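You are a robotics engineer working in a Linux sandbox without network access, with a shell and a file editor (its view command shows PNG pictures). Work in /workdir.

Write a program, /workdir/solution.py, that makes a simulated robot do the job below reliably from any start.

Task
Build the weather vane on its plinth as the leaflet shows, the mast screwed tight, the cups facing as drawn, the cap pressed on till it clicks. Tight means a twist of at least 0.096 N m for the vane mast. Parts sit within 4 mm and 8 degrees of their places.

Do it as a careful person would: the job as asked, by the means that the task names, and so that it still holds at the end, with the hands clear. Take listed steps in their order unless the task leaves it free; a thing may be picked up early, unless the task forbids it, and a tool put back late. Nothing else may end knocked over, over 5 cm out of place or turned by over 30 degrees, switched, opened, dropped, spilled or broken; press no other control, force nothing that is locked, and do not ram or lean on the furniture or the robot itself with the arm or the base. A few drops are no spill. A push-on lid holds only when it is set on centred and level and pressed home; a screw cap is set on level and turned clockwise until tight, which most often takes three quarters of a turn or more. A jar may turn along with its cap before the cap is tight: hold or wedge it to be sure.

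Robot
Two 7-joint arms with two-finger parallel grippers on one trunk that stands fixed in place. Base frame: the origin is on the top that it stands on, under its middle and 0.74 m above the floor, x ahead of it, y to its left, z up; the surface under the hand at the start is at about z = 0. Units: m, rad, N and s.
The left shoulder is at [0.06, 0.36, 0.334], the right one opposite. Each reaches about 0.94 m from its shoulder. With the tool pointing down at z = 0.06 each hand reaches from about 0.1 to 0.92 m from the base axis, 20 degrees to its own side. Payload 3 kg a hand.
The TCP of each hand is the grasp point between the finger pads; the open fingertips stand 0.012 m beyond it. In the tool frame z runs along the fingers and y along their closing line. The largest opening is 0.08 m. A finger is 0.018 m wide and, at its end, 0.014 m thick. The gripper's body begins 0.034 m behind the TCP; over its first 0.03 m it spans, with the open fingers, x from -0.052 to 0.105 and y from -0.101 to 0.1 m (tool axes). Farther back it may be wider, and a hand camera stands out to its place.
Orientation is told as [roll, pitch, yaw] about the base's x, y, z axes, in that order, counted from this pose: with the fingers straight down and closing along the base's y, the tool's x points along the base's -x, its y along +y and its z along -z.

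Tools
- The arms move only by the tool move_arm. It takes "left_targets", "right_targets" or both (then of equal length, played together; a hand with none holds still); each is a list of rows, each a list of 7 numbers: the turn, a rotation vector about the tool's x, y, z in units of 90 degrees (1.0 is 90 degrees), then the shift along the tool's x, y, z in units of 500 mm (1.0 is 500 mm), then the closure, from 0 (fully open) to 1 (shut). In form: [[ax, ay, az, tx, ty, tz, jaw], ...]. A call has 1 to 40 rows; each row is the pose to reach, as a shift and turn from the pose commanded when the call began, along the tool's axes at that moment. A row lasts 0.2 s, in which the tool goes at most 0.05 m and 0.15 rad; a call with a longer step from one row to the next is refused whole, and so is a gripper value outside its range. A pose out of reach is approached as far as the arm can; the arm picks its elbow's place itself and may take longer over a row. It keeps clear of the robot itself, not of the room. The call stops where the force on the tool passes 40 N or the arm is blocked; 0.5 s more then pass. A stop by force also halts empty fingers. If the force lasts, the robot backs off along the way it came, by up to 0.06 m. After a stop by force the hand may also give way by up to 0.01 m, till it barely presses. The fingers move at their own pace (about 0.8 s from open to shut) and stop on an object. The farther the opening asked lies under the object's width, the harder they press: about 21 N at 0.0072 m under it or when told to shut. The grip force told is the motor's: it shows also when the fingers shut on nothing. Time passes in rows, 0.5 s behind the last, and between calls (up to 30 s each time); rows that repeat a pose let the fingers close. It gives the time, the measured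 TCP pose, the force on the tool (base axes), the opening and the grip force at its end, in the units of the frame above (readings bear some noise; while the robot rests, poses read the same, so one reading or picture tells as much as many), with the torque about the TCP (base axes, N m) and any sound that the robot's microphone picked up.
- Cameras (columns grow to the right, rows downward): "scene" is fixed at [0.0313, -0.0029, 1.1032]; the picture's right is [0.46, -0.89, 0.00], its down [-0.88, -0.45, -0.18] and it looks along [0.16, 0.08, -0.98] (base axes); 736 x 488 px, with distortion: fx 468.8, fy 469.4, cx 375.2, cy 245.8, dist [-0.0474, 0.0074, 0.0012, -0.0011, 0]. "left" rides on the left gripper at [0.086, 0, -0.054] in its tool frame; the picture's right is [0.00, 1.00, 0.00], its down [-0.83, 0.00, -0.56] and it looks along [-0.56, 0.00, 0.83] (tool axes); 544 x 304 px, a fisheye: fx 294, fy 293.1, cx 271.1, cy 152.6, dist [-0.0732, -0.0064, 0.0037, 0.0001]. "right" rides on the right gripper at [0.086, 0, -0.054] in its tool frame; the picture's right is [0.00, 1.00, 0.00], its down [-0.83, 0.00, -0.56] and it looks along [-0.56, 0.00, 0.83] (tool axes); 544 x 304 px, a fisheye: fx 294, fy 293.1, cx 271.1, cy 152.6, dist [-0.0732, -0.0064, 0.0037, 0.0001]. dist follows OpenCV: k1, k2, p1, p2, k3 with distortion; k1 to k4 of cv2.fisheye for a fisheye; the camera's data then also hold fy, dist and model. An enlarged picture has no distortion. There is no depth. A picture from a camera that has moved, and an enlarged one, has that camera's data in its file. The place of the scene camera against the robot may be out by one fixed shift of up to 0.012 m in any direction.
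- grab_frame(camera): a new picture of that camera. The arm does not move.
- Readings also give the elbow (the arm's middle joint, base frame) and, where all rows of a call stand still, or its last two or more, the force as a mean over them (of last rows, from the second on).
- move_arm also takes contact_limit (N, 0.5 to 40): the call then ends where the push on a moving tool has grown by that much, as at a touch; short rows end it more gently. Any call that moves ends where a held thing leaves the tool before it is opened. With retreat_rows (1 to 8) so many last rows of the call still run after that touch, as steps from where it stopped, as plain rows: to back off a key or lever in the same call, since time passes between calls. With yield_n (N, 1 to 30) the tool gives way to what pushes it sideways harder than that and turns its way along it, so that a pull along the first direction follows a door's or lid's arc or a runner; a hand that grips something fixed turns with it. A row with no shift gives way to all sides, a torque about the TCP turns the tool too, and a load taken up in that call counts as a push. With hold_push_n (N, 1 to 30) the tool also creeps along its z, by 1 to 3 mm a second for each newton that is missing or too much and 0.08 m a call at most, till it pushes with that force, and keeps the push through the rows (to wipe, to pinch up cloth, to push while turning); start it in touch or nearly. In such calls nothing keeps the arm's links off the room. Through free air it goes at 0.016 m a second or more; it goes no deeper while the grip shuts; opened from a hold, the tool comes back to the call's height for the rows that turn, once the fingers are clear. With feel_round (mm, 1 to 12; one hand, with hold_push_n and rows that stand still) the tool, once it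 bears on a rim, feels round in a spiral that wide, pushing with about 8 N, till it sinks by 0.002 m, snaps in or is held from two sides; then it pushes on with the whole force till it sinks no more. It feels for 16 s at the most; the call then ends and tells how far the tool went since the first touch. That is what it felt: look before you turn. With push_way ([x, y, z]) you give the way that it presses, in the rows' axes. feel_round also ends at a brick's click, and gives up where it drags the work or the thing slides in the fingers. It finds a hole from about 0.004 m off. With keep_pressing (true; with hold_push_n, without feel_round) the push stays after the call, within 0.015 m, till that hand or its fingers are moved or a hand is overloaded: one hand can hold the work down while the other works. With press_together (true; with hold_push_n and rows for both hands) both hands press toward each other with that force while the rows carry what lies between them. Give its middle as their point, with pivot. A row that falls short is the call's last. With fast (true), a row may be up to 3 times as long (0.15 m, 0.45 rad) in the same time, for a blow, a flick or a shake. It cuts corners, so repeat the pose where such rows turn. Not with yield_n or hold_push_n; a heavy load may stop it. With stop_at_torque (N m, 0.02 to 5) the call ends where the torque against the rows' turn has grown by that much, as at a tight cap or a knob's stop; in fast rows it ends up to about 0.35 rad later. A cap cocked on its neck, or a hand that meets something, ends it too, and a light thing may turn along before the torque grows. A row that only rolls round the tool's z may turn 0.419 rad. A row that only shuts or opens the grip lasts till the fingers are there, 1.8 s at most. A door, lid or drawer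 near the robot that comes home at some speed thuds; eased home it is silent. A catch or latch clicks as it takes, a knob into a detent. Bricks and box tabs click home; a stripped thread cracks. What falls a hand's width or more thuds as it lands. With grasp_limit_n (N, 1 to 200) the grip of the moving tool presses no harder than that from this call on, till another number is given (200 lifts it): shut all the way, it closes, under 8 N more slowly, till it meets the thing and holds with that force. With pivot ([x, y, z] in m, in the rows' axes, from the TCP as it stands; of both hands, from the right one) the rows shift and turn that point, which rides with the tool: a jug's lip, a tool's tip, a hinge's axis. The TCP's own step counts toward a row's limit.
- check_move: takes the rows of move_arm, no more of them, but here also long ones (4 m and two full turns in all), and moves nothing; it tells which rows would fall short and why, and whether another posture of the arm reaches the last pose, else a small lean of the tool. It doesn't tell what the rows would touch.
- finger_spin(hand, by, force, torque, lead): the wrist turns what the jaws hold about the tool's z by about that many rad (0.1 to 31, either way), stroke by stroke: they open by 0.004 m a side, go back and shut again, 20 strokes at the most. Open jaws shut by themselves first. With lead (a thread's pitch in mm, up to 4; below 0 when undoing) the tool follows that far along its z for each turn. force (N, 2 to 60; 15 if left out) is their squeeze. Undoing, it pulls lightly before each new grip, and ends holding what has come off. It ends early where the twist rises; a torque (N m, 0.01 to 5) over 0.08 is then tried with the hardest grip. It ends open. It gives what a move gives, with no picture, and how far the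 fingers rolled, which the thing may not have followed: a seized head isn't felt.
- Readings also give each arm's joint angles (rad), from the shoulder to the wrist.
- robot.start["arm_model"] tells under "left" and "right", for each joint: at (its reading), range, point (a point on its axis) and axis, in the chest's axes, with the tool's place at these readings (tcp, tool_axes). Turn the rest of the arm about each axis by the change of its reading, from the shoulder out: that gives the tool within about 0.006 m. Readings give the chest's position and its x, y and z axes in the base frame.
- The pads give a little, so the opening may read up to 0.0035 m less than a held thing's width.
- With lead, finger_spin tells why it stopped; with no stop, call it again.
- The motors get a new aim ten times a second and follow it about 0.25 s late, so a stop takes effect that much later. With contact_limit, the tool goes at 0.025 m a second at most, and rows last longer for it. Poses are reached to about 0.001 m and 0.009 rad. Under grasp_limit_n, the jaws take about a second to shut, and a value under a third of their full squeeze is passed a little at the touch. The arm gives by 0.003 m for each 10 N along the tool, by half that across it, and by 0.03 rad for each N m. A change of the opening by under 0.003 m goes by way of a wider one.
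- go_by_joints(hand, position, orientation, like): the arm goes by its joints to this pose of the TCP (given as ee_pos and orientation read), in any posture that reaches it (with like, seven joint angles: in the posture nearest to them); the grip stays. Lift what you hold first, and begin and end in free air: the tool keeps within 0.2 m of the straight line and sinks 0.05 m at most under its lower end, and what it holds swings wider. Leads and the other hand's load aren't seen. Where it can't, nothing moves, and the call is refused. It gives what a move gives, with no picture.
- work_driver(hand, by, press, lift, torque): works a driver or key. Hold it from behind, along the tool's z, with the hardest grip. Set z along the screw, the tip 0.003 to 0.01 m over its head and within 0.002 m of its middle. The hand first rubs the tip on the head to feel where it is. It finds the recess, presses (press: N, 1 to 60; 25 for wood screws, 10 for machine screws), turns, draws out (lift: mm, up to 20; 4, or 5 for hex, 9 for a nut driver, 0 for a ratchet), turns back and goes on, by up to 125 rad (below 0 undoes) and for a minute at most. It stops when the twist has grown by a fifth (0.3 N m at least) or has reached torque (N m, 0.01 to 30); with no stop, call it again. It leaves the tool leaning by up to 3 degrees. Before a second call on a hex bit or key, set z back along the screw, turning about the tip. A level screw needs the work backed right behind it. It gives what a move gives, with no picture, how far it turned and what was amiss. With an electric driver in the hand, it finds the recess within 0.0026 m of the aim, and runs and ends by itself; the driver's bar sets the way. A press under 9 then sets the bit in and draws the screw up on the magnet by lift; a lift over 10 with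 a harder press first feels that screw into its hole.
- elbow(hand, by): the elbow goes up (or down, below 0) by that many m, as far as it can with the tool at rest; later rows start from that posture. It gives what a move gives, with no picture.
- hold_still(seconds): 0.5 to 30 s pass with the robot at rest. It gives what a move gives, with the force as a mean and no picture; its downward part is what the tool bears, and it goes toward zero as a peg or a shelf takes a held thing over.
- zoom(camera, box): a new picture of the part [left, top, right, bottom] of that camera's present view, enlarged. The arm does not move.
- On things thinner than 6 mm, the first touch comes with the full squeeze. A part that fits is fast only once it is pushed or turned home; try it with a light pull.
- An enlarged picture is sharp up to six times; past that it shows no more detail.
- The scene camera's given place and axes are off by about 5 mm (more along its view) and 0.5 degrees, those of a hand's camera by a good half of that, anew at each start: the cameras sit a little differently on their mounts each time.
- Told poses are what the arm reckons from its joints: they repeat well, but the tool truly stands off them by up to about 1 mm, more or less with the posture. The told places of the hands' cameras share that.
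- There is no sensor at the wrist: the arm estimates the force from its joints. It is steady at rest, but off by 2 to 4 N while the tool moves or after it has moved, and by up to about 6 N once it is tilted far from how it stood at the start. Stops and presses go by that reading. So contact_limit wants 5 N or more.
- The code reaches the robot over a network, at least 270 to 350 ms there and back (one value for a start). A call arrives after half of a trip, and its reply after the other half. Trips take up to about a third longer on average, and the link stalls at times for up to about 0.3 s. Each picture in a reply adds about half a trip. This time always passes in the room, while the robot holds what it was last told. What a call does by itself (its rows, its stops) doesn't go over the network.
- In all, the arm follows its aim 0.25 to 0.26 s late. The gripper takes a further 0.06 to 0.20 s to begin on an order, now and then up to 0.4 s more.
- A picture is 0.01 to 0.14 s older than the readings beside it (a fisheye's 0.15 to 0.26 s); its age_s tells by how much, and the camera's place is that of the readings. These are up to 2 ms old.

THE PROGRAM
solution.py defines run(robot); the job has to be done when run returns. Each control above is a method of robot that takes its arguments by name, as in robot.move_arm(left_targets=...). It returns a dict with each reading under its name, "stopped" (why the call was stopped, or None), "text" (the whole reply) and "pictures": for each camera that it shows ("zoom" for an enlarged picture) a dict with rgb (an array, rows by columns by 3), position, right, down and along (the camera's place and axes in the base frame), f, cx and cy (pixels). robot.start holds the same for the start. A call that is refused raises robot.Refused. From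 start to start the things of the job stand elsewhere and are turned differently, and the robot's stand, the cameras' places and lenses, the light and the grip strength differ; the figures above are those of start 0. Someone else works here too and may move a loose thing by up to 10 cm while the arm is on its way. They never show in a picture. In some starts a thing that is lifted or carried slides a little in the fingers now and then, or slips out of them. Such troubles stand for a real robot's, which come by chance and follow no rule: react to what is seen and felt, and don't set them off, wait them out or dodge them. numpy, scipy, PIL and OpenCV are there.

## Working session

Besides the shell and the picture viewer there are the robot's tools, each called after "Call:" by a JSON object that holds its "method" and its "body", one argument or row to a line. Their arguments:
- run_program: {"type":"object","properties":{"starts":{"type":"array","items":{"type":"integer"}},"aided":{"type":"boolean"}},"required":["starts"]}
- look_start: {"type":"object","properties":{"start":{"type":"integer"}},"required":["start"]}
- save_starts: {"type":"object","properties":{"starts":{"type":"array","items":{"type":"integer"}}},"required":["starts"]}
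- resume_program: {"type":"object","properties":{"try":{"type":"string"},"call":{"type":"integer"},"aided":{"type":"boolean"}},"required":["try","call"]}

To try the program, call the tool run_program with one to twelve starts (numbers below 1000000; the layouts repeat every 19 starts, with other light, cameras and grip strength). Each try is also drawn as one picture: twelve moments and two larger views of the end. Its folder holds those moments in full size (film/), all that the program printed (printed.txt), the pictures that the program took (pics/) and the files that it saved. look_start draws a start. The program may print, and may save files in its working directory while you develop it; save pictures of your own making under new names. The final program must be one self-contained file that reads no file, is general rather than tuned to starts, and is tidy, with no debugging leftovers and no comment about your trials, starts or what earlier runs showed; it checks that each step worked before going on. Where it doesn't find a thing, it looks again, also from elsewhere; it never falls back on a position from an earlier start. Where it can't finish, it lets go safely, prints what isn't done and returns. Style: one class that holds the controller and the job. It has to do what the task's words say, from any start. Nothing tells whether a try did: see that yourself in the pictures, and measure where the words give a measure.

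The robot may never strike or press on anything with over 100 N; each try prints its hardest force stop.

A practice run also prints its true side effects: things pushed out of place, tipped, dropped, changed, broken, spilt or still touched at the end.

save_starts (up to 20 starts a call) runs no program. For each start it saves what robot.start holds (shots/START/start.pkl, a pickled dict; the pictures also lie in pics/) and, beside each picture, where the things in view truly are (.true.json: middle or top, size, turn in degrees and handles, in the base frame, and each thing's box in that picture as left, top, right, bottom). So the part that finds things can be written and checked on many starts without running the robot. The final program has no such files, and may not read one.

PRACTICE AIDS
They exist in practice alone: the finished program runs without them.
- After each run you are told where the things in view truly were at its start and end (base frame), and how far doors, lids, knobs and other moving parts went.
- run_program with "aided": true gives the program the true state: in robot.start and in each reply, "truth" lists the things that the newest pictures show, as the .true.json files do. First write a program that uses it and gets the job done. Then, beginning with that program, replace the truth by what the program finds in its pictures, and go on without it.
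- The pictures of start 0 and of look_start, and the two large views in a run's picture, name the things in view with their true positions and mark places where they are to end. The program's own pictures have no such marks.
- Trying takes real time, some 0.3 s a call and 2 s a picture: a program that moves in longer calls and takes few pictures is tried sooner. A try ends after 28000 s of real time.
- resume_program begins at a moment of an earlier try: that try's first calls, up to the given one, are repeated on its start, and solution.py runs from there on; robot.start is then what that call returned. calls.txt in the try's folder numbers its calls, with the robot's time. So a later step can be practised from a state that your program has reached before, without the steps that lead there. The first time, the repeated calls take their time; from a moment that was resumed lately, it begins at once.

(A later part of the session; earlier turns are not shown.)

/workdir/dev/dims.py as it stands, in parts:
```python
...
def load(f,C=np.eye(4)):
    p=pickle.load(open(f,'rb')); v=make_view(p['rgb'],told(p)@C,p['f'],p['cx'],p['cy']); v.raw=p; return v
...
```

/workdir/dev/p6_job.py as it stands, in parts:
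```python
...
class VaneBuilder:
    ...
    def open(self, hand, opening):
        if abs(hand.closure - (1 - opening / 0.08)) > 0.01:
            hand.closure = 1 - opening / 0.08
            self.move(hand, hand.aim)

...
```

```bash
cd /workdir && cat dev/p6_job.py
```

```text
# ----------------------------------------------------------------------------------------------------- the job

TOOL_DOWN = np.diag([-1.0, 1.0, -1.0])
COMPASS = ('red', 'green', 'blue', 'yellow')  # north, west, south, east: anticlockwise from above
SPINDLE_TIP = 192 * MM
THREAD_START = 4 * MM
APPROACH = 0.06


def slack(shift, tilt, yaw, rise=None):
    """How far a thing may be off, in millimetres and degrees."""
    return np.concatenate([np.array([shift, shift, shift if rise is None else rise]) * MM,
                           np.radians([tilt, tilt, yaw])])


class VaneBuilder:
    """The controller and the job.  A step that goes wrong raises RuntimeError and is taken up again."""

    def __init__(self, robot):
        self.robot, self.reading = robot, robot.start
        self.hands = [self.make_hand('left', 1), self.make_hand('right', -1)]
        self.hands[0].other, self.hands[1].other = self.hands[::-1]
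        self.things, self.plinth, self.floor = [], None, 0.03
        self.walls = np.array([0.72, 0.53])
        self.fixtures = as_balls([(-0.01, 0, z) for z in np.arange(0, 1, 0.04)] + [(0.04, 0, 0.04)], 0.06)
        self.read()

    def make_hand(self, name, side):
        start = self.robot.start
        picture = start['pictures'][name]
        hand = Record(name=name, side=side, arm=make_arm(start['arm_model'][name], np.array(start['chest position'])),
                      lens=picture, aim=self.told_pose(name), closure=0.0, load=None, grasp=None)
        axes = np.stack([picture['right'], picture['down'], picture['along']], 1)
        hand.mount = inv(hand.aim) @ pose(picture['position'], rot(rotvec(axes)))
        hand.rest = pose((0.40, 0.40 * side, 0.42), TOOL_DOWN)
        hand.rest_q = inverse(hand.arm, hand.rest)[0][0]
        return hand

    # ------------------------------------------------------------------------------------------------- the steps

    def build(self):
        steps = [('mast', self.set_mast), ('tiles', self.set_tiles), ('bead', lambda: self.thread('bead', 90)),
                 ('shaft', lambda: self.thread('shaft', 104, -PI / 2)), ('fin and head', self.set_arrow),
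                 ('spacer', lambda: self.thread('spacer', 124)), ('cross', lambda: self.thread('cross', 166)),
                 ('cups', self.set_cups), ('cap', self.set_cap)]
        try:
            self.prepare()
            while steps:
                steps[0][1]()
                print('done:', steps.pop(0)[0])
        except (RuntimeError, self.robot.Refused) as trouble:
            print(f'Stopped: {trouble}. Not done: {", ".join(name for name, _ in steps)}.')
        self.withdraw()

    def prepare(self):
        for hand in self.hands:
            self.calibrate(hand)
        self.survey()

    def set_mast(self):
        self.mount(self.named('mast'), [self.seat(self.plinth, pose(Z * THREAD_START), 11.2 * MM - THREAD_START)])
        self.tighten(self.named('mast')[0])

    def set_tiles(self):
        self.mount(self.named('tile'), [self.seat(self.plinth, yawed(k * PI / 2) @ yawed(PI / 2, X * 53 * MM), colour=c)
                                        for k, c in enumerate(COMPASS)])

    def thread(self, name, height, yaw=0.0):
        seat = self.seat(self.named('mast')[0], yawed(yaw, Z * height * MM), SPINDLE_TIP - height * MM)
        self.mount(self.named(name), [seat])

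    def set_arrow(self):
        for name, x in (('fin', -80), ('head', 80)):
            self.mount(self.named(name), [self.seat(self.named('shaft')[0], pose(np.array([x, 0, 16]) * MM))])

    def set_cups(self):
        on_arm = yawed(-PI / 2, np.array([66, 0, 10]) * MM)
        self.mount(self.named('cup'), [self.seat(self.named('cross')[0], yawed(k * PI / 2) @ on_arm,
                                                 colour='red' if k == 3 else 'white') for k in range(4)])

    def set_cap(self):
        self.thread('cap', 188.5)

    def named(self, name):
        return [thing for thing in self.things if thing.name == name]

    @staticmethod
    def seat(base, local, entry=9 * MM, colour=None):
        """A place on another thing; `entry` is how far above it the part first meets that thing."""
        return Record(base=base, local=local, entry=entry, colour=colour, taken=False)

    def withdraw(self):
        for hand in self.hands:
            self.park(hand)

    # ------------------------------------------------------------------------------------------ mounting one part

    def mount(self, parts, seats):
        """Puts each of the parts into a free seat of its colour, the easiest first."""
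        troubles = 0
        while not all(seat.taken for seat in seats):
            try:
                self.advance([part for part in parts if part.seat is None], [s for s in seats if not s.taken])
            except (RuntimeError, self.robot.Refused) as trouble:
                troubles += 1
                if troubles > 4 + 2 * len(seats):
                    raise
                print(f'{parts[0].name}: {trouble}; trying again')

    def advance(self, parts, seats):
        """Takes the next move toward a filled seat: a pick, a change of hands or the setting in."""
        holder = next((hand for hand in self.hands if hand.load), None)
        if holder is None:
            if any(part.T is None for part in parts):
                self.survey()
            plans = [plan for plan in (self.plan_pick(part, seats) for part in parts) if plan]
            if not plans:
                raise RuntimeError('no way to take hold of it')
            self.pick(min(plans, key=lambda plan: plan.total), seats)
            return
        self.check_load(holder)
        held = Record(T=inv(holder.grasp), width=holder.opening, cost=0.0)
        plan = self.cheapest([[option] for option in self.settings(holder, holder.load, [held], seats)])
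        if plan:
            self.set_in(plan.options[0])
        else:
            self.hand_over(holder, seats)

    def pick(self, plan, seats):
        option = plan.options[0]
        hand, part = option.hand, option.part
        self.make_room(option)
        self.open(hand, option.opening)
        self.travel(hand, option.start, option.start_q)
        expected = part.T
        if not self.inspect(hand, part, slack(4, 2, 6, 2)):
            part.T = None
            raise RuntimeError('it is not where it was')
        T = part.T @ inv(expected) @ option.T
        T = shifted(T, Z * max(0, self.floor + 0.7 * MM - self.lowest(T, option.opening)))
        self.move(hand, shifted(T, -0.012 * T[:3, 2]), T, pace=0.03)
        self.grasp(hand, part)
        self.move(hand, shifted(hand.aim, Z * 0.012), shifted(hand.aim, Z * 0.05), pace=0.012)

    def grasp(self, hand, part):
        self.close(hand)
        if hand.opening < 2 * MM:
            part.T = None
            self.let_go(hand, 0.05)
            raise RuntimeError('the fingers shut on nothing')
        hand.load, hand.grasp = part, inv(hand.T) @ part.T

    def check_load(self, hand):
        """Measures how the part sits in the fingers."""
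        part = hand.load
        part.pivot = apply(inv(hand.grasp), Z * 3 * MM)
        if not (self.inspect(hand, part, slack(1.5, 2, 2)) or self.inspect(hand, part, slack(5, 10, 10))):
            print('load not recognised')
            part.T = hand.T @ hand.grasp
        hand.grasp = inv(hand.T) @ part.T

    def let_go(self, hand, opening, back=APPROACH):
        hand.load = None
        self.open(hand, opening)
        self.move(hand, shifted(hand.aim, -0.015 * hand.aim[:3, 2]), shifted(hand.aim, -back * hand.aim[:3, 2]),
                  pace=0.02)

    def set_in(self, option):
        hand, part, seat = option.hand, option.part, option.seat
        local = seat.local @ option.same
        self.make_room(option)
        self.travel(hand, option.start, option.start_q)
        self.post_watcher(option)
        self.watch(hand, part, seat, slack(2, 3, 3), slack(1.5, 1, 3, 1))
        for attempt in range(4):
            self.line_up(hand, part, seat, local)
            self.move(hand, shifted(hand.aim, -Z * (self.height(part, seat, local) - seat.entry + 3 * MM)), pace=1.5 * MM)
            self.watch(hand, part, seat, slack(1, 2, 1, 2), slack(0.7, 1, 1))
            if self.height(part, seat, local) < seat.entry - 1.5 * MM:
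                break
            self.move(hand, shifted(hand.aim, Z * 6 * MM))
            self.watch(hand, part, seat, slack(1, 2, 1), slack(0.7, 1, 1))
        else:
            self.move(hand, shifted(hand.aim, Z * 0.03))
            raise RuntimeError('it does not go in')
        depth = self.height(part, seat, local) - option.drop + 1.5 * MM
        self.move(hand, shifted(hand.aim, -Z * depth), pace=max(1.5 * MM, depth / 20), contact_limit=15)
        self.watch(hand, part, seat, slack(1, 2, 1, 2), slack(0.7, 1, 1))
        self.let_go(hand, option.opening)
        part.T = seat.base.T @ local
        self.watch(hand, part, seat, slack(1, 2, 2, 2), slack(0.7, 1, 2))
        part.T = part.T @ inv(option.same)
        part.seat, seat.taken = seat, True
        del part.pivot

    @staticmethod
    def height(part, seat, local):
        return (inv(seat.base.T @ local) @ part.T)[2, 3] * local[2, 2]

    def line_up(self, hand, part, seat, local):
        """Brings the part just over its seat; each correction is approached from above, against the joints' friction."""
        tip = -Z * part.model.peg * MM
        for attempt in range(7):
            goal = seat.base.T @ pose(Z * (seat.entry + 2 * MM)) @ local
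            shift, turn = apply(goal, tip) - apply(part.T, tip), rotvec(goal[:3, :3] @ part.T[:3, :3].T)
            self.note('off', (shift / MM).round(2), np.degrees(turn).round(2))
            turn *= norm(turn) > 0.008 + 0.004 * attempt
            if norm(shift[:2]) < (0.2 if part.model.peg else 0.4) * MM + attempt * 0.03 * MM and abs(shift[2]) < 1.2 * MM and not turn.any():
                return
            aim = twisted(hand.aim, np.concatenate([shift, turn]), apply(part.T, tip))
            above = shifted(aim, Z * 6 * MM)
            self.move(hand, above, above, shifted(aim, Z * 3 * MM), aim)
            self.watch(hand, part, seat, slack(0.7, 1, 1), slack(0.5, 0.5, 0.7))

    def tighten(self, mast):
        top = [grip for grip in mast.model.grips if grip.width < 0.01]
        options = [option for hand in self.hands for option in self.pickings(hand, mast, top)]
        for option in options:
            option.cost += (option.q[6] - (option.hand.arm.low[6] + option.hand.arm.high[6]) / 2) ** 2
        option = self.cheapest([[option] for option in options]).options[0]
        hand = option.hand
        self.make_room(option)
        self.open(hand, option.opening)
        self.travel(hand, option.start, option.start_q)
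        self.move(hand, option.T, pace=0.02)
        for attempt in range(4):
            reply = self.call('finger_spin', hand=hand.name, by=30, force=15, torque=0.14, lead=1.0)
            hand.aim = hand.T
            if reply['stopped']:
                break
        self.let_go(hand, option.opening)
        mast.T = self.plinth.T.copy()

    def hand_over(self, giver, seats):
        raise RuntimeError('no way to set it in')

    # --------------------------------------------------------------------------------------------------- planning

    def plan_pick(self, part, seats):
        chains = []
        for hand in self.hands:
            settings = self.settings(hand, part, part.model.grips, seats)
            for option in self.pickings(hand, part, part.model.grips):
                chains += [[option, setting] for setting in settings if setting.grip is option.grip]
        return self.cheapest(chains)

    def pickings(self, hand, part, grips_):
        """The ways in which the hand reaches the part where it lies."""
        options = []
        for grip, same in itertools.product(grips_, part.model.same):
            T, opening = part.T @ same @ grip.T, min(0.08, grip.width + 0.018)
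            rise = max(0, self.floor + MM - self.lowest(T, opening)) if T[2, 2] < 0.1 else np.inf
            if rise < 8 * MM:
                T = shifted(T, Z * rise)
                options.append(Record(grip=grip, T=T, start=shifted(T, -APPROACH * T[:3, 2]), opening=opening,
                                      seat=None, cost=grip.cost + 1 + T[2, 2] + 150 * rise))
        return self.in_reach(hand, part, options)

    def settings(self, hand, part, grips_, seats):
        """The ways in which the hand reaches a seat with the part."""
        options = []
        for grip, same, seat in itertools.product(grips_, part.model.same, seats):
            T = seat.base.T @ seat.local @ same @ grip.T
            if seat.colour in (None, part.colour) and T[2, 2] < 0.2 and grip.cost < 2.5:
                options.append(Record(grip=grip, T=T, start=shifted(T, Z * (seat.entry + 0.025)), same=same, seat=seat,
                                      opening=min(0.08, grip.width + 0.012), cost=1 + T[2, 2]))
        return self.in_reach(hand, part, options)

    @staticmethod
    def in_reach(hand, part, options):
        if not options:
            return []
        starts, start_costs = inverse(hand.arm, [option.start for option in options])
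        ends, end_costs = inverse(hand.arm, [option.T for option in options], starts)
        for option, start, end, cost in zip(options, starts, ends, np.maximum(start_costs, end_costs)):
            option.hand, option.part, option.start_q, option.q, option.risk = hand, part, start, end, None
            option.cost += cost + 0.03 * norm(start - hand.q) ** 2 + (np.inf if norm(end - start) > 0.8 else 0)
        return [option for option in options if np.isfinite(option.cost)]

    def cheapest(self, chains):
        """The chain of options with the least cost, counting how near each comes to other things."""
        best = None
        for chain in sorted(chains, key=lambda chain: sum(option.cost for option in chain)):
            total = sum(option.cost for option in chain)
            if best and total >= best.total:
                break
            for option in chain:
                if option.risk is None and np.isfinite(total):
                    option.risk = self.risk(option)
                total += option.risk or 0
            if total < (best.total if best else np.inf):
                best = Record(options=chain, total=total)
        return best

    def risk(self, option):
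        hand, part, T = option.hand, option.part, option.T
        boxes = hand_model(round(option.opening / MM)).boxes
        balls = np.concatenate([self.surroundings(part), self.robot_balls(hand.other, hand.other.rest_q)])
        option.drop = 0.0
        if option.seat is None:
            own, path = part.T, [shifted(T, Z * rise) for rise in (0, 0.02, 0.05)]
        else:
            own = option.seat.base.T @ option.seat.local
            while box_gap(shifted(T, Z * option.drop), boxes, balls) < 3 * MM:
                option.drop += 5 * MM
                if option.drop > option.seat.entry - 0.025:
                    return np.inf
            own, T = shifted(own, Z * option.drop), shifted(T, Z * option.drop)
            path = [shifted(T, Z * rise) for rise in np.linspace(0, option.start[2, 3] - T[2, 3], 4)]
        retreat = [shifted(T, -back * T[:3, 2]) for back in (0, 0.015, 0.035, APPROACH)]
        if min(box_gap(step, boxes, as_balls(apply(own, part.model.points))) for step in retreat) < 0.7 * MM:
            return np.inf
        gap = min(box_gap(step, boxes, balls) for step in path + retreat[1:])
        if gap < 2.5 * MM:
            return np.inf
        postures, costs = inverse(hand.arm, [path[0], path[-1], retreat[-1]], option.q)
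        if not np.isfinite(costs).all() or self.gaps(hand, postures, boxes, balls).min() < 2.5 * MM:
            return np.inf
        option.postures = postures
        return 2 * max(0, 1 - gap / 0.012) ** 2 + 15 * option.drop

    @staticmethod
    def lowest(T, opening):
        boxes = hand_model(round(opening / MM)).boxes
        return T[2, 3] + (boxes[:, 0] @ T[2, :3] - boxes[:, 1] @ np.abs(T[2, :3])).min()

    def surroundings(self, *left_out):
        things = [t for t in self.things if t.T is not None and not any(t is other for other in left_out)]
        return np.concatenate([self.fixtures] + [as_balls(apply(thing.T, thing.model.points)) for thing in things])

    @staticmethod
    def robot_balls(hand, q):
        """Balls round an arm and its hand, with some room to spare."""
        T, balls = links(hand.arm, q[None])
        grid = [(0, y, z, 40) for y in (-70, -35, 0, 35, 70) for z in (-55, -95, -130)]
        grid += [(0, y, -8, 24) for y in (-45, -15, 15, 45)] + [(88, 0, -60, 30), (50, 0, -80, 25), (-40, 0, -60, 28)]
        grid = np.array(grid) * MM
        return np.concatenate([balls[0], np.hstack([apply(T[0], grid[:, :3]), grid[:, 3:]])]) + (0, 0, 0, 0.015)

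    def gaps(self, hand, postures, boxes, balls):
        """For each posture, the least distance of the arm and its hand from the balls and the walls."""
        result = []
        for T, own in zip(*links(hand.arm, postures)):
            moving = own[4:]
            high = balls[balls[:, 2] + balls[:, 3] > (moving[:, 2] - moving[:, 3]).min() - 0.03]
            middles, halves = apply(T, boxes[:, 0]), boxes[:, 1] @ np.abs(T[:3, :3]).T
            result.append(min(box_gap(T, boxes, np.concatenate([balls, own[:13]])),
                              (cdist(moving[:, :3], high[:, :3]) - moving[:, 3:] - high[:, 3]).min(initial=1),
                              (self.walls - (middles + halves)[:, :2]).min(),
                              (self.walls - moving[:, :2] - moving[:, 3:]).min(),
                              (moving[:, 2] - moving[:, 3]).min() - self.floor,
                              (middles - halves)[:, 2].min() - self.floor + 2.5 * MM))
        return np.array(result)

    def hand_boxes(self, hand):
        boxes = hand_model(round(hand.opening / MM)).boxes
        if hand.load is None:
            return boxes
        return np.concatenate([boxes, [bounds(apply(hand.grasp, solid)) for solid in hand.load.model.solids]])

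    def make_room(self, option):
        """Sends the other arm to rest if it stands in the way of an option."""
        hand = option.hand
        boxes, balls = hand_model(round(option.opening / MM)).boxes, self.robot_balls(hand.other, hand.other.q)
        if self.gaps(hand, np.vstack([option.postures, option.start_q]), boxes, balls).min() < 2.5 * MM:
            self.park(hand.other)

    def park(self, hand):
        if norm(hand.q - hand.rest_q) > 0.2:
            self.travel(hand, hand.rest, hand.rest_q, insist=False)

    def travel(self, hand, T, q, insist=True):
        """Goes through free air to a pose and posture."""
        route = self.route(hand, T, q)
        if route is None and insist:
            self.park(hand.other)
            route = self.route(hand, T, q)
        if route is None:
            raise RuntimeError('no free way for the arm')
        for T, q in route:
            reply = self.call('go_by_joints', hand=hand.name, position=T[:3, 3].tolist(), like=q.tolist(),
                              orientation=Rotation.from_matrix(T[:3, :3] @ TOOL_DOWN).as_euler('xyz').tolist())
            self.after_move(hand, T, reply)

    def route(self, hand, T, q):
        """The shortest free way by at most two poses between, as a list of poses and postures."""
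        boxes = self.hand_boxes(hand)
        balls = np.concatenate([self.surroundings(hand.load), self.robot_balls(hand.other, hand.other.q)])
        nodes = [(hand.T, hand.q), (T, q), (hand.rest, hand.rest_q)]
        for end, posture in nodes[:2]:
            raised = [shifted(end, Z * rise) for rise in (0.06, 0.14, 0.22, 0.32) if end[2, 3] + rise < 0.52]
            if raised:
                nodes += [(via, at) for via, at, cost in zip(raised, *inverse(hand.arm, raised, posture))
                          if np.isfinite(cost)]
        end_gaps = self.gaps(hand, np.array([hand.q, q]), boxes, balls)

        @functools.lru_cache(maxsize=None)
        def free(i, j):
            (a, first), (b, last) = nodes[i], nodes[j]
            postures = np.linspace(first, last, 3 + int(np.abs(last - first) @ (20, 20, 12, 14, 6, 6, 3)))
            places = forward(hand.arm, postures)[0][:, :3, 3]
            line = np.linspace(a[:3, 3], b[:3, 3], 20)
            if cdist(places, line).min(1).max() > 0.17 or places[:, 2].min() < line[:, 2].min() - 0.04:
                return False
            from_ends = cdist(places, [hand.T[:3, 3], T[:3, 3]])
            need = (end_gaps + 0.08 * from_ends).min(1).clip(max=0.02) - 2 * MM
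            return all((self.gaps(hand, postures[k::4], boxes, balls) >= need[k::4]).all() for k in (2, 0, 1, 3)
                       if k < len(postures))

        ways = [(0, *vias, 1) for n in range(3) for vias in itertools.permutations(range(2, len(nodes)), n)]
        ways.sort(key=lambda way: sum(0.7 + norm(nodes[i][1] - nodes[j][1]) for i, j in zip(way, way[1:])))
        return next(([nodes[k] for k in way[1:]] for way in ways if all(map(free, way, way[1:]))), None)

    # ---------------------------------------------------------------------------------------------------- looking

    def look(self, hand, centre, radius):
        """An enlarged picture of a ball of space from a hand's camera."""
        local = apply(inv(hand.T @ hand.mount), centre)
        lens, off_axis = hand.lens, angle(local, Z)
        size = np.array(lens['rgb'].shape[1::-1])
        pixel = lens['f'] * off_axis * (1 + lens['dist'][0] * off_axis ** 2) * unit(local[:2])
        half = np.clip(lens['f'] * radius / norm(local), 45, 150)
        middle = np.clip(pixel + (lens['cx'], lens['cy']), half, size - half)
        return self.zoom(hand, [*(middle - half), *(middle + half)])

    def zoom(self, hand, frame):
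        picture = self.robot.zoom(camera=hand.name, box=[int(v) for v in frame])['pictures']['zoom']
        return make_view(picture['rgb'], hand.T @ hand.mount, picture['f'], picture['cx'], picture['cy'])

    def calibrate(self, hand):
        """Finds how the camera sits on the hand from its view of the open fingers."""
        self.open(hand, 0.08)
        self.travel(hand, hand.rest, hand.rest_q)
        views = [self.look(hand, apply(hand.T, (0, side * 0.05, -0.003)), 0.028) for side in (1, -1)]
        fingers = Record(model=OPEN_FINGERS, T=hand.T, pivot=hand.mount[:3, 3], slack=slack(5, 0.35, 0.35))
        fit(views, [fingers])
        self.note('cal', fingers.match, ((fingers.T - hand.T)[:3, 3] / MM).round(1), views=views, things=[fingers])
        hand.mount = inv(fingers.T) @ hand.T @ hand.mount

    def screens(self, *left_out):
        """Everything that may hide something from a camera."""
        hands = [Record(model=hand_model(round(hand.opening / MM)), T=hand.T) for hand in self.hands]
        return hands + [t for t in self.things if t.T is not None and not any(t is other for other in left_out)]

    def inspect(self, hand, thing, leeway):
        """Refines a thing's pose from one hand's camera; tells whether it is there."""
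        before, thing.slack = thing.T, leeway
        view = self.look(hand, apply(thing.T, thing.model.middle), thing.model.radius + 0.012)
        fit([view], [thing], self.screens(thing))
        self.note('inspect', thing.name, round(thing.match, 2), thing.seen, ((thing.T - before)[:3, 3] / MM).round(1),
                  np.degrees(rotvec(thing.T[:3, :3] @ before[:3, :3].T)).round(1), views=[view], things=[thing])
        if thing.match < 0.55:
            thing.T = before
        return thing.match >= 0.55

    def watch(self, hand, part, seat, part_leeway, base_leeway):
        """Measures a part and the thing that it goes onto with both hands' cameras."""
        base = seat.base
        centre = apply(base.T @ seat.local, Z * (seat.entry + 0.005 if hand.load else 0.01))
        views = [self.look(h, centre, 0.045) for h in (hand, hand.other)]
        views[1].slack = slack(0.8, 0.12, 0.12)
        part.slack, base.slack = part_leeway, base_leeway
        fit(views, [part, base], self.screens(part, base))
        rel = inv(base.T @ seat.local) @ part.T
        self.note('watch', part.name, round(part.match, 2), part.seen, round(base.match, 2), base.seen, (rel[:3, 3] / MM).round(2),
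                  np.degrees(rotvec(rel[:3, :3])).round(1), views=views, things=[part, base])
        if hand.load:
            hand.grasp = inv(hand.T) @ part.T

    def post_watcher(self, option):
        """Brings the free hand's camera to where it sees the seat from the side."""
        hand, watcher, seat = option.hand, option.hand.other, option.seat
        self.open(watcher, 0.08)
        place = seat.base.T @ seat.local
        target = apply(place, Z * (seat.entry - option.part.model.peg * MM + 4 * MM))
        spots = target + np.concatenate([ring(8 * MM, z, 6) for z in (0, 6 * MM)])
        holding = shifted(option.T, Z * seat.entry)
        screens = [Record(model=hand_model(round(hand.opening / MM)), T=holding)] + self.screens(option.part, seat.base)[2:]
        first_view = unit((apply(holding, hand.mount[:3, 3]) - target) * (1, 1, 0))
        balls = np.concatenate([self.surroundings()] + [self.robot_balls(hand, q) for q in (*option.postures, hand.q)])
        cameras, costs = [], []
        for way, rise, distance in itertools.product(np.arange(0, 2 * PI, PI / 9), (0.3, 0.5, 0.7), (0.22, 0.28, 0.35)):
            turn = rot(Z * way) @ rot(Y * (rise + 0.2)) @ np.stack([Y, Z, X], 1)
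            sight = rot(Z * way) @ rot(Y * rise) @ X
            cameras.append(pose(target - distance * sight, turn))
            costs.append(3 * (sight @ first_view) ** 2 + 5 * distance + rise)
        tools = np.array(cameras) @ inv(watcher.mount)
        postures, awkward = inverse(watcher.arm, tools)
        costs = costs + awkward + 0.15 * norm(postures - watcher.q)
        for k in np.flatnonzero(np.isfinite(costs)):
            costs[k] += 8 * hidden(cameras[k][:3, 3], spots, screens, 0).mean()
        for k in np.argsort(costs)[:np.isfinite(costs).sum()]:
            if self.gaps(watcher, postures[k][None], self.hand_boxes(watcher), balls)[0] > 0.012:
                if self.route(watcher, tools[k], postures[k]):
                    self.note('watcher', round(costs[k], 2), (cameras[k][:3, 3] - target).round(2))
                    self.travel(watcher, tools[k], postures[k])
                    return
        raise RuntimeError('no place to watch from')

    # -------------------------------------------------------------------------------------------------- the robot

    def told_pose(self, name):
        turn = Rotation.from_euler('xyz', self.reading[name + '_orientation']).as_matrix()
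        return pose(self.reading[name + '_ee_pos'], turn @ TOOL_DOWN)

    def read(self):
        for hand in self.hands:
            hand.T, hand.q = self.told_pose(hand.name), np.array(self.reading[hand.name + '_joint angles'])
            hand.opening = max(0.0, self.reading[hand.name + '_opening'])
            if hand.load:
                hand.load.T = hand.T @ hand.grasp

    def call(self, control, **arguments):
        self.reading = getattr(self.robot, control)(**arguments)
        self.read()
        return self.reading

    def move(self, hand, *poses, pace=0.04, **options):
        """Moves the tool straight from pose to pose, by at most `pace` in a row."""
        rows, back = [], inv(hand.aim)
        last = np.zeros(6)
        for T in poses:
            relative = back @ T
            goal = np.concatenate([rotvec(relative[:3, :3]), relative[:3, 3]])
            count = int(max(norm((goal - last)[:3]) / 0.12, norm((goal - last)[3:]) / pace)) + 1
            rows += [[*(row[:3] / (PI / 2)), *(row[3:] / 0.5), hand.closure]
                     for row in np.linspace(last, goal, count + 1)[1:]]
            last = goal
        reply = self.call('move_arm', **{hand.name + '_targets': np.array(rows).tolist()}, **options)
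        return self.after_move(hand, poses[-1], reply, touching=bool(options))

    def after_move(self, hand, aim, reply, touching=False):
        """Keeps track of the commanded pose and of the load; tells whether the move ran to its end."""
        complete = not reply['stopped'] and 'out of reach' not in reply['text']
        hand.aim = aim if complete else hand.T
        if hand.load and hand.opening < 2 * MM:
            hand.load.T, hand.load = None, None
            raise RuntimeError('it slipped out of the fingers')
        if not complete and not touching:
            raise RuntimeError(reply['stopped'] or 'a pose is out of reach')
        return complete

    def open(self, hand, opening):
        if abs(hand.closure - (1 - opening / 0.08)) > 0.01:
            hand.closure = 1 - opening / 0.08
            self.move(hand, hand.aim)

    def close(self, hand):
        hand.closure = 1.0
        self.move(hand, hand.aim)


def run(robot):
    VaneBuilder(robot).build()
```

```bash
cd /workdir && cat dev/harness.py dev/aided.py dev/fake.py; cat dev/mont.py; cat dev/dims.py
```

```text
# ======================================================================= development harness (not part of the final)
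import pickle, time, os, sys
from PIL import Image
NAMES={'north tile':('tile','red'),'east tile':('tile','yellow'),'south tile':('tile','blue'),'west tile':('tile','green'),'bearing bead':('bead','white'),
 'arrow shaft':('shaft','wood'),'arrow head':('head','red'),'tail fin':('fin','blue'),'spacer tube':('spacer','black'),'rotor cross':('cross','wood'),
 'wind cup':('cup','white'),'vane mast':('mast','wood'),'spindle cap':('cap','black')}
def from_truth(t):
    name,colour=NAMES[t['name']]; m=KIT[name]; R=rot(Z*np.radians(t['yaw']-(90 if name=='cup' else 0)))
    return Record(name=name,colour=colour,model=m,T=pose(np.array(t['centre'])-R@m.middle,R),seat=None,tilt=t['tilt'])
def overlay(view,things,others=()):
    im=view.rgb.copy()
    for k,t in enumerate(things):
        _,px,_=edge_points(view,t,[o for o in (*things,*others) if o is not t],200)
        for u,v in px: cv2.circle(im,(int(round(u*8)),int(round(v*8))),6,[(0,255,255),(255,0,255)][k%2],-1,cv2.LINE_AA,3)
    return im[::-1,::-1]
class Dev(VaneBuilder):
    n=0; calls=0
    def __init__(s,robot):
        s.log=open('log.txt','w'); s.t0=time.time(); s.cpu=time.process_time(); super().__init__(robot)
    def note(s,*a,views=None,things=None):
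        tag=''
        if views:
            s.n+=1; tag=f'#{s.n:03d}'
            ims=[overlay(v,things,[o for o in s.screens(*things)] if a[0]!='cal' else ()) for v in views]; H=max(i.shape[0] for i in ims)
            Image.fromarray(np.hstack([np.pad(i,((0,H-i.shape[0]),(0,0),(0,0))) for i in ims])).save(f'v{s.n:03d}.jpg',quality=88)
            pickle.dump(dict(views=[(v.T,v.f,v.centre,cv2.imencode('.jpg',v.rgb,[1,97])[1]) for v in views],things=[(getattr(t,'name',''),t.T) for t in things],
               hands=[(h.T,h.opening) for h in s.hands],world=[(t.name,t.T) for t in s.things]),open(f'v{s.n:03d}.pkl','wb'))
        print(f"{s.reading['clock']:6.1f}",tag,*a,file=s.log,flush=True)
    def call(s,control,**k):
        cpu=time.process_time()-s.cpu
        try: r=super().call(control,**k)
        except s.robot.Refused as e: s.note('REFUSED',control,e); raise
        s.cpu=time.process_time()
        h=k.get('hand') or ('left' if 'left_targets' in k else 'right')
        extra=[l for l in r['text'].split('\n') if not l.startswith(('left_','right_','clock','chest','truth')) and 'joints allow' not in l and 'so far' not in l]
        s.note('  ',control[:4],h[0],r[h+'_ee_pos'],r[h+'_orientation'],'F',r[h+'_wrist_force'],'op',r[h+'_opening'],r[h+'_gripper_force'],
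               {a:b for a,b in k.items() if a not in('hand','position','orientation','like','left_targets','right_targets')} or '',
               'dq %.2f'%np.abs(np.array(k['like'])-r[h+'_joint angles']).max() if 'like' in k else '','cpu %.1f'%cpu if cpu>1 else '',*extra)
        return r
    def survey(s):
        if s.things: raise RuntimeError('lost')
        tr=s.robot.start['truth']; s.things=[from_truth(t) for t in tr if t['name'] in NAMES]
        s.named('cup')[0].colour='red'
        yc=s.named('mast')[0].T[1,3]+0.14
        s.plinth=Record(name='plinth',colour='brown',model=KIT['plinth'],T=pose([0.305,yc-0.005,0.044]),seat=None); s.things.append(s.plinth)
        s.floor=0.019; s.walls=s.plinth.T[:2,3]+(0.415,0.635)
        s.fixtures=np.concatenate([s.fixtures,as_balls([(0.535+0.25*z,yc+y,z) for z in np.arange(0.01,0.275,0.015) for y in np.arange(-0.22,0.221,0.015)],0.008)])
"""kinematic stand-in for the robot: checks planning offline (no pictures)"""
import sys,json
src=''.join(open(f'/workdir/dev/{p}.py').read() for p in('p1_geom','p2_kit','p3_fit','p4_arm','p6_job','harness','aided'))
exec(compile(src,'all','exec'))
class Fake:
    class Refused(Exception): pass
    def __init__(s,n):
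        s.start=pickle.load(open(f'/workdir/shots/{n}/start.pkl','rb'))
        tr=json.load(open(f'/workdir/shots/{n}/pics/000_scene.true.json')); s.start['truth']=tr if isinstance(tr,list) else tr['things']
        s.r={k:v for k,v in s.start.items()}; s.r['text']=''; s.arm={h:make_arm(s.start['arm_model'][h],np.array([0,0,.334])) for h in('left','right')}; s.n=0
    def put(s,h,T,q):
        s.r[h+'_ee_pos']=T[:3,3].round(5).tolist(); s.r[h+'_orientation']=Rotation.from_matrix(T[:3,:3]@TOOL_DOWN).as_euler('xyz').round(5).tolist(); s.r[h+'_joint angles']=list(q); return dict(s.r)
    def go_by_joints(s,hand,position,orientation,like):
        s.r['clock']+=1.5+np.abs(np.array(like)-s.r[hand+'_joint angles']).max()*1.2; s.n+=1
        return s.put(hand,pose(position,Rotation.from_euler('xyz',orientation).as_matrix()@TOOL_DOWN),like)
    def move_arm(s,**k):
        h='left' if 'left_targets' in k else 'right'; row=np.array(k[h+'_targets'][-1]); assert len(k[h+'_targets'])<=40
        T=pose(s.r[h+'_ee_pos'],Rotation.from_euler('xyz',s.r[h+'_orientation']).as_matrix()@TOOL_DOWN)@pose(row[3:6]*.5,rot(row[:3]*PI/2))
        s.r[h+'_opening']=0.08*(1-row[6]) if row[6]<1 else s.width; s.r['clock']+=1+0.2*len(k[h+'_targets'])
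        return s.put(h,T,inverse(s.arm[h],T,np.array(s.r[h+'_joint angles']))[0][0])
    def finger_spin(s,**k): return dict(s.r,stopped='tight')
class Off(Dev):
    def calibrate(s,hand): s.travel(hand,hand.rest,hand.rest_q)
    def inspect(s,*a): return True
    def watch(s,*a): pass
    def pick(s,plan,seats):
        o=plan.options[0]; s.robot.width=o.grip.width; b=plan.options[-1]
        print(f"  {o.part.name:6s}{o.part.colour:7s}{o.hand.name[0]} w{o.grip.width*1e3:.0f} tilt {np.degrees(angle(o.T[:3,2],-Z)):.0f}/{np.degrees(angle(b.T[:3,2],-Z)):.0f} cost {o.cost:.1f}+{o.risk:.1f} {b.cost:.1f}+{b.risk:.1f} drop {b.drop*1e3:.0f} n{len(plan.options)} t{s.reading['clock']:.0f} j{s.robot.n} cpu{time.process_time()-s.c0:.0f}")
        super().pick(plan,seats)
if __name__=='__main__':
  os.chdir('/tmp')
  for n in map(int,sys.argv[1:]):
    print('start',n); d=Off(Fake(n)); d.c0=time.process_time(); d.build()
import sys
from PIL import Image, ImageDraw
# usage: mont.py out cols size rot files...
out,cols,size,rot=sys.argv[1],int(sys.argv[2]),int(sys.argv[3]),int(sys.argv[4]); fs=sys.argv[5:]
ims=[Image.open(f).convert('RGB').rotate(rot) for f in fs]
h=int(size*max(i.height/i.width for i in ims))
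W=Image.new('RGB',(cols*size,h*((len(fs)+cols-1)//cols)))
for i,(f,im) in enumerate(zip(fs,ims)):
    im=im.resize((size,int(size*im.height/im.width)),Image.LANCZOS); ImageDraw.Draw(im).text((3,3),f.split('/')[-1],fill=(255,255,0))
    W.paste(im,((i%cols)*size,(i//cols)*h))
W.save(out)
import sys,pickle,glob,json
exec(open('/workdir/dev/p1_geom.py').read()); exec(open('/workdir/dev/p3_fit.py').read())
from scipy.optimize import least_squares
from scipy.spatial import cKDTree
from PIL import Image
def told(p):
    u,_,v=np.linalg.svd(np.stack([p['right'],p['down'],p['along']],1)); return pose(p['position'],u@v)
def load(f,C=np.eye(4)):
    p=pickle.load(open(f,'rb')); v=make_view(p['rgb'],told(p)@C,p['f'],p['cx'],p['cy']); v.raw=p; return v
def overlay(view,things,others=(),scale=1):
    im=cv2.resize(view.rgb,None,fx=scale,fy=scale,interpolation=cv2.INTER_CUBIC) if scale!=1 else view.rgb.copy()
    for t in things:
        _,px,_=edge_points(view,t,[o for o in (*things,*others) if o is not t],300)
        for u,v in (px+0.5)*scale-0.5: cv2.circle(im,(int(round(u*8)),int(round(v*8))),6,(0,255,255),-1,cv2.LINE_AA,3)
    return im
def sheet(ims,cols,out='/tmp/a.png',size=544,flip=True):
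    W=Image.new('RGB',(cols*size,size*((len(ims)+cols-1)//cols)))
    for i,im in enumerate(ims):
        im=Image.fromarray(im[::-1,::-1] if flip else im); im.thumbnail((size,size),Image.LANCZOS); W.paste(im,((i%cols)*size,(i//cols)*size))
    W.save(out)
def fit_dims(build,par,free,groups,rounds=3,sig=2.0):
    """groups: list of (views,thing). thing.slack and view.slack act as priors."""
    par=dict(par); par0=dict(par)
    for r in range(rounds):
        m=build(**par); data=[]
        for views,t in groups:
            t.model=m; T0=t.T0; t.T=T0 if r==0 else t.T
            if r==0: fit(views,[t],getattr(t,'others',()))
            for v in views:
                _,px,n=edge_points(v,t,getattr(t,'others',()),500)
                reach=[14,8,5][min(r,2)]
                off,pk=nearest_edge(edge_strength(v,px,n,reach),np.zeros(len(px)),reach/2)
                k=pk>0.3; data.append((v,t,(px+off[:,None]*n)[k],n[k],pk[k]))
        movers=[t for _,t in groups]+[v for vs,_ in groups for v in vs if v.slack is not None]
        movers=list({id(o):o for o in movers}.values())
        for o in movers:
            if not hasattr(o,'T0'): o.T0=o.T
        def piv(o): return apply(o.T0,m.middle) if hasattr(o,'model') else [apply(t.T0,m.middle) for vs,t in groups if any(o is v for v in vs)][0]
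        def res_one(v,t,q,n,w,mm):
            tt=Record(model=mm,T=t.T); _,px,nn=edge_points(v,tt,(),2500)
            tree=cKDTree(np.hstack([px,4*np.stack([nn[:,0]**2-nn[:,1]**2,2*nn[:,0]*nn[:,1]],1)]))
            _,i=tree.query(np.hstack([q,4*np.stack([n[:,0]**2-n[:,1]**2,2*n[:,0]*n[:,1]],1)]))
            return ((q-px[i])*nn[i]).sum(1)*np.sign((nn[i]*n).sum(1))
        for it in range(4):
            m=build(**par); ms=[build(**{**par,k:par[k]+0.1}) for k in free]
            nP=len(free)+6*len(movers); H=np.zeros((nP,nP)); g=np.zeros(nP); allr=[]
            for v,t,q,n,w in data:
                r0=res_one(v,t,q,n,w,m); Jm=np.zeros((len(r0),nP))
                for j,mm in enumerate(ms): Jm[:,j]=np.clip((res_one(v,t,q,n,w,mm)-r0)/0.1,-40,40)
                P,px,nn=edge_points(v,Record(model=m,T=t.T),(),2500); P=P[cKDTree(px).query(q)[1]]
                depth=(P-v.T[:3,3])@v.T[:3,2]; gain=np.hstack([n,-((q-v.centre)*n).sum(1,keepdims=True)/v.f])@v.T[:3,:3].T*(v.f/depth)[:,None]
                for j,o in enumerate(movers):
                    if o is t or o is v: Jm[:,len(free)+6*j:len(free)+6*j+6]=np.hstack([gain,np.cross(P-piv(o),gain)])*(-1 if o is t else 1)
                ww=w**2/(1+(r0/[2.5,1.2,0.8][min(r,2)])**2)**2/4
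                H+=Jm.T*ww@Jm; g-=Jm.T@(ww*r0); allr.append(r0)
            for j,k in enumerate(free): H[j,j]+=1/sig**2; g[j]-=(par[k]-par0[k])/sig**2
            for j,o in enumerate(movers):
                s=slice(len(free)+6*j,len(free)+6*j+6); D=o.T@inv(o.T0); cur=np.r_[apply(D,piv(o))-piv(o),rotvec(D[:3,:3])]
                H[s,s]+=np.diag(1/(o.slack+1e-7)**2); g[s]-=cur/(o.slack+1e-7)**2
            d=np.linalg.solve(H,g)
            for j,k in enumerate(free): par[k]+=d[j]
            for j,o in enumerate(movers): o.T=twisted(o.T,d[len(free)+6*j:len(free)+6*j+6],piv(o))
    sd=np.sqrt(np.diag(np.linalg.inv(H)))
    print(' '.join(f'{k}={par[k]:.2f}({sd[j]:.2f})' for j,k in enumerate(free)),'med',np.median(np.abs(np.concatenate(allr))).round(2))
    for _,t in groups: t.model=build(**par)
    return par
def plinth(W=130,H=25,disc=45,tip=45,side=17.3,so=53,sl=26.6,sw=6.6,stud=3,sh=11,dz=0.0):
    return model([box(W,W,(-H,0)),lathe((stud,0),(stud,sh-0.9),(stud-0.9,sh))],
      [(ring(disc,dz,96),Z)]+around([(np.array([(0,0,dz),(side,side,dz)]),Z),(np.array([(side,side,dz),(tip,0,dz)]),Z),(np.array([(side,-side,dz),(tip,0,dz)]),Z),hole(so,sw,sl,0)],4))
```

View /workdir/start0/pics/000_scene.png

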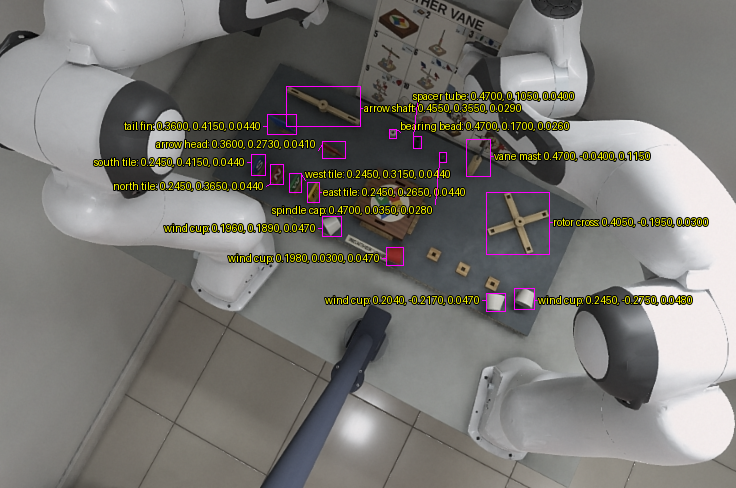

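```bash
cd /workdir && ls runs/007_start0 runs/003_start14 | head -120 && python3 - <<'E'
import json
for n in (0,4,5):
    t=json.load(open(f'shots/{n}/pics/000_scene.true.json'))
    t=t if isinstance(t,list) else t['things']
    for x in t: print(n,{k:v for k,v in x.items() if k!='box'})
E
```

```text
runs/003_start14:
bead_a.pkl
bead_a.png
calls.txt
cap_a.pkl
cap_a.png
cross_a.pkl
cross_a.png
cross_end.pkl
cross_end.png
cross_hub.pkl
cross_hub.png
cross_top.pkl
cross_top.png
cup_a.pkl
cup_a.png
cup_b.pkl
cup_b.png
cup_c.pkl
cup_c.png
cup_d.pkl
cup_d.png
film
film.png
fin_a.pkl
fin_a.png
head_a.pkl
head_a.png
holder_a.pkl
holder_a.png
leaf.pkl
leaf.png
mast_a.pkl
mast_a.png
mast_foot.pkl
mast_foot.png
mast_mid.pkl
mast_mid.png
mast_tip.pkl
mast_tip.png
p00.pkl
p00.png
p01.pkl
p01.png
p02.pkl
p02.png
p10.pkl
p10.png
p11.pkl
p11.png
p13.pkl
p13.png
p20.pkl
p20.png
p21.pkl
p21.png
p22.pkl
p22.png
p23.pkl
p23.png
pics
plinth_a.pkl
plinth_a.png
plinth_b.pkl
plinth_b.png
plinth_top.pkl
plinth_top.png
printed.txt
shaft_a.pkl
shaft_a.png
shaft_hub.pkl
shaft_hub.png
shaft_l.pkl
shaft_l.png
shaft_r.pkl
shaft_r.png
shaft_top.pkl
shaft_top.png
solution.py
spacer_a.pkl
spacer_a.png
stud_a.pkl
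stud_a.png
stud_b.pkl
stud_b.png
tile_a.pkl
tile_a.png
tile_b.pkl
tile_b.png
tile_top.pkl
tile_top.png

runs/007_start0:
calls.txt
film
film.png
leaf.pkl
leaf.png
left_f20.pkl
left_f20.png
left_f80_0.pkl
left_f80_0.png
left_f80_1.pkl
left_f80_1.png
left_ov.pkl
left_ov.png
left_ov0.pkl
left_ov0.png
left_ov1.pkl
left_ov1.png
left_ov2.pkl
left_ov2.png
left_pl0.pkl
left_pl0.png
left_pl1.pkl
left_pl1.png
left_pl2.pkl
left_pl2.png
left_pl3.pkl
left_pl3.png
0 {'name': 'north tile', 'centre': [0.245, 0.365, 0.044], 'size': [0.04, 0.006, 0.047], 'yaw': 0.0, 'tilt': 0, 'foot_top_z': [0.02, 0.067]}
0 {'name': 'east tile', 'centre': [0.245, 0.265, 0.044], 'size': [0.04, 0.006, 0.047], 'yaw': 0.0, 'tilt': 0, 'foot_top_z': [0.02, 0.067]}
0 {'name': 'south tile', 'centre': [0.245, 0.415, 0.044], 'size': [0.04, 0.006, 0.047], 'yaw': 0.0, 'tilt': 0, 'foot_top_z': [0.02, 0.067]}
0 {'name': 'west tile', 'centre': [0.245, 0.315, 0.044], 'size': [0.04, 0.006, 0.047], 'yaw': 0.0, 'tilt': 0, 'foot_top_z': [0.02, 0.067]}
0 {'name': 'bearing bead', 'centre': [0.47, 0.17, 0.026], 'size': [0.018, 0.018, 0.014], 'yaw': -90.0, 'tilt': 0, 'foot_top_z': [0.019, 0.033]}
0 {'name': 'arrow shaft', 'centre': [0.455, 0.355, 0.029], 'size': [0.2, 0.023, 0.02], 'yaw': -90.0, 'tilt': 0, 'foot_top_z': [0.019, 0.039]}
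0 {'name': 'arrow head', 'centre': [0.36, 0.273, 0.041], 'size': [0.06, 0.004, 0.042], 'yaw': -90.0, 'tilt': 0, 'foot_top_z': [0.02, 0.062]}
0 {'name': 'tail fin', 'centre': [0.36, 0.415, 0.044], 'size': [0.071, 0.004, 0.048], 'yaw': -90.0, 'tilt': 0, 'foot_top_z': [0.02, 0.068]}
0 {'name': 'spacer tube', 'centre': [0.47, 0.105, 0.04], 'size': [0.014, 0.014, 0.042], 'yaw': -90.0, 'tilt': 0, 'foot_top_z': [0.019, 0.061]}
0 {'name': 'rotor cross', 'centre': [0.405, -0.195, 0.03], 'size': [0.152, 0.152, 0.022], 'yaw': -45.0, 'tilt': 0, 'foot_top_z': [0.019, 0.041]}
0 {'name': 'wind cup', 'centre': [0.198, 0.03, 0.047], 'size': [0.042, 0.033, 0.055], 'yaw': 19.0, 'tilt': 0, 'foot_top_z': [0.019, 0.074]}
0 {'name': 'wind cup', 'centre': [0.196, 0.189, 0.047], 'size': [0.042, 0.033, 0.055], 'yaw': -122.0, 'tilt': 0, 'foot_top_z': [0.019, 0.074]}
0 {'name': 'wind cup', 'centre': [0.204, -0.217, 0.047], 'size': [0.042, 0.033, 0.055], 'yaw': 107.0, 'tilt': 0, 'foot_top_z': [0.019, 0.074]}
0 {'name': 'wind cup', 'centre': [0.245, -0.275, 0.048], 'size': [0.042, 0.033, 0.055], 'yaw': -90.0, 'tilt': 0, 'foot_top_z': [0.02, 0.075]}
0 {'name': 'vane mast', 'centre': [0.47, -0.04, 0.115], 'size': [0.02, 0.02, 0.192], 'yaw': -90.0, 'tilt': 0, 'foot_top_z': [0.019, 0.211]}
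0 {'name': 'spindle cap', 'centre': [0.47, 0.035, 0.028], 'size': [0.018, 0.018, 0.018], 'yaw': -90.0, 'tilt': 0, 'foot_top_z': [0.019, 0.037]}
4 {'name': 'north tile', 'centre': [0.245, 0.265, 0.044], 'size': [0.04, 0.006, 0.047], 'yaw': 0.0, 'tilt': 0, 'foot_top_z': [0.02, 0.067]}
4 {'name': 'east tile', 'centre': [0.245, 0.165, 0.044], 'size': [0.04, 0.006, 0.047], 'yaw': 0.0, 'tilt': 0, 'foot_top_z': [0.02, 0.067]}
4 {'name': 'south tile', 'centre': [0.245, 0.315, 0.044], 'size': [0.04, 0.006, 0.047], 'yaw': 0.0, 'tilt': 0, 'foot_top_z': [0.02, 0.067]}
4 {'name': 'west tile', 'centre': [0.245, 0.215, 0.044], 'size': [0.04, 0.006, 0.047], 'yaw': 0.0, 'tilt': 0, 'foot_top_z': [0.02, 0.067]}
4 {'name': 'bearing bead', 'centre': [0.47, 0.07, 0.026], 'size': [0.018, 0.018, 0.014], 'yaw': -90.0, 'tilt': 0, 'foot_top_z': [0.019, 0.033]}
4 {'name': 'arrow shaft', 'centre': [0.455, 0.255, 0.029], 'size': [0.2, 0.023, 0.02], 'yaw': -90.0, 'tilt': 0, 'foot_top_z': [0.019, 0.039]}
4 {'name': 'arrow head', 'centre': [0.36, 0.173, 0.041], 'size': [0.06, 0.004, 0.042], 'yaw': -90.0, 'tilt': 0, 'foot_top_z': [0.02, 0.062]}
4 {'name': 'tail fin', 'centre': [0.36, 0.314, 0.044], 'size': [0.071, 0.004, 0.048], 'yaw': -90.0, 'tilt': 0, 'foot_top_z': [0.02, 0.068]}
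4 {'name': 'spacer tube', 'centre': [0.47, 0.005, 0.04], 'size': [0.014, 0.014, 0.042], 'yaw': -90.0, 'tilt': 0, 'foot_top_z': [0.019, 0.061]}
4 {'name': 'rotor cross', 'centre': [0.405, -0.295, 0.03], 'size': [0.152, 0.152, 0.022], 'yaw': -45.0, 'tilt': 0, 'foot_top_z': [0.019, 0.041]}
4 {'name': 'wind cup', 'centre': [0.256, -0.263, 0.047], 'size': [0.042, 0.033, 0.055], 'yaw': 61.0, 'tilt': 0, 'foot_top_z': [0.019, 0.074]}
4 {'name': 'wind cup', 'centre': [0.416, -0.069, 0.047], 'size': [0.042, 0.033, 0.055], 'yaw': 64.0, 'tilt': 0, 'foot_top_z': [0.019, 0.074]}
4 {'name': 'wind cup', 'centre': [0.385, -0.148, 0.047], 'size': [0.042, 0.033, 0.055], 'yaw': -138.0, 'tilt': 0, 'foot_top_z': [0.019, 0.074]}
4 {'name': 'wind cup', 'centre': [0.263, -0.335, 0.033], 'size': [0.042, 0.033, 0.055], 'yaw': -7.0, 'tilt': 69, 'foot_top_z': [0.001, 0.065]}
4 {'name': 'vane mast', 'centre': [0.47, -0.14, 0.115], 'size': [0.02, 0.02, 0.192], 'yaw': -90.0, 'tilt': 0, 'foot_top_z': [0.019, 0.211]}
4 {'name': 'spindle cap', 'centre': [0.47, -0.065, 0.028], 'size': [0.018, 0.018, 0.018], 'yaw': -90.0, 'tilt': 0, 'foot_top_z': [0.019, 0.037]}
5 {'name': 'north tile', 'centre': [0.245, 0.265, 0.044], 'size': [0.04, 0.006, 0.047], 'yaw': 0.0, 'tilt': 0, 'foot_top_z': [0.02, 0.067]}
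5 {'name': 'east tile', 'centre': [0.245, 0.165, 0.044], 'size': [0.04, 0.006, 0.047], 'yaw': 0.0, 'tilt': 0, 'foot_top_z': [0.02, 0.067]}
5 {'name': 'south tile', 'centre': [0.245, 0.315, 0.044], 'size': [0.04, 0.006, 0.047], 'yaw': 0.0, 'tilt': 0, 'foot_top_z': [0.02, 0.067]}
5 {'name': 'west tile', 'centre': [0.245, 0.215, 0.044], 'size': [0.04, 0.006, 0.047], 'yaw': 0.0, 'tilt': 0, 'foot_top_z': [0.02, 0.067]}
5 {'name': 'bearing bead', 'centre': [0.47, 0.07, 0.026], 'size': [0.018, 0.018, 0.014], 'yaw': -90.0, 'tilt': 0, 'foot_top_z': [0.019, 0.033]}
5 {'name': 'arrow shaft', 'centre': [0.455, 0.255, 0.029], 'size': [0.2, 0.023, 0.02], 'yaw': -90.0, 'tilt': 0, 'foot_top_z': [0.019, 0.039]}
5 {'name': 'arrow head', 'centre': [0.36, 0.173, 0.041], 'size': [0.06, 0.004, 0.042], 'yaw': -90.0, 'tilt': 0, 'foot_top_z': [0.02, 0.062]}
5 {'name': 'tail fin', 'centre': [0.36, 0.315, 0.044], 'size': [0.071, 0.004, 0.048], 'yaw': -90.0, 'tilt': 0, 'foot_top_z': [0.02, 0.068]}
5 {'name': 'spacer tube', 'centre': [0.47, 0.005, 0.04], 'size': [0.014, 0.014, 0.042], 'yaw': -90.0, 'tilt': 0, 'foot_top_z': [0.019, 0.061]}
5 {'name': 'rotor cross', 'centre': [0.405, -0.295, 0.03], 'size': [0.152, 0.152, 0.022], 'yaw': -45.0, 'tilt': 0, 'foot_top_z': [0.019, 0.041]}
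5 {'name': 'wind cup', 'centre': [0.189, -0.252, 0.047], 'size': [0.042, 0.033, 0.055], 'yaw': 93.0, 'tilt': 0, 'foot_top_z': [0.019, 0.074]}
5 {'name': 'wind cup', 'centre': [0.21, -0.15, 0.047], 'size': [0.042, 0.033, 0.055], 'yaw': -113.0, 'tilt': 0, 'foot_top_z': [0.019, 0.074]}
5 {'name': 'wind cup', 'centre': [0.318, -0.133, 0.047], 'size': [0.042, 0.033, 0.055], 'yaw': 156.0, 'tilt': 0, 'foot_top_z': [0.019, 0.074]}
5 {'name': 'wind cup', 'centre': [0.304, -0.374, 0.035], 'size': [0.042, 0.033, 0.055], 'yaw': -73.0, 'tilt': 90, 'foot_top_z': [0.019, 0.052]}
5 {'name': 'vane mast', 'centre': [0.47, -0.14, 0.115], 'size': [0.02, 0.02, 0.192], 'yaw': -90.0, 'tilt': 0, 'foot_top_z': [0.019, 0.211]}
5 {'name': 'spindle cap', 'centre': [0.47, -0.065, 0.028], 'size': [0.018, 0.018, 0.018], 'yaw': -90.0, 'tilt': 0, 'foot_top_z': [0.019, 0.037]}
```

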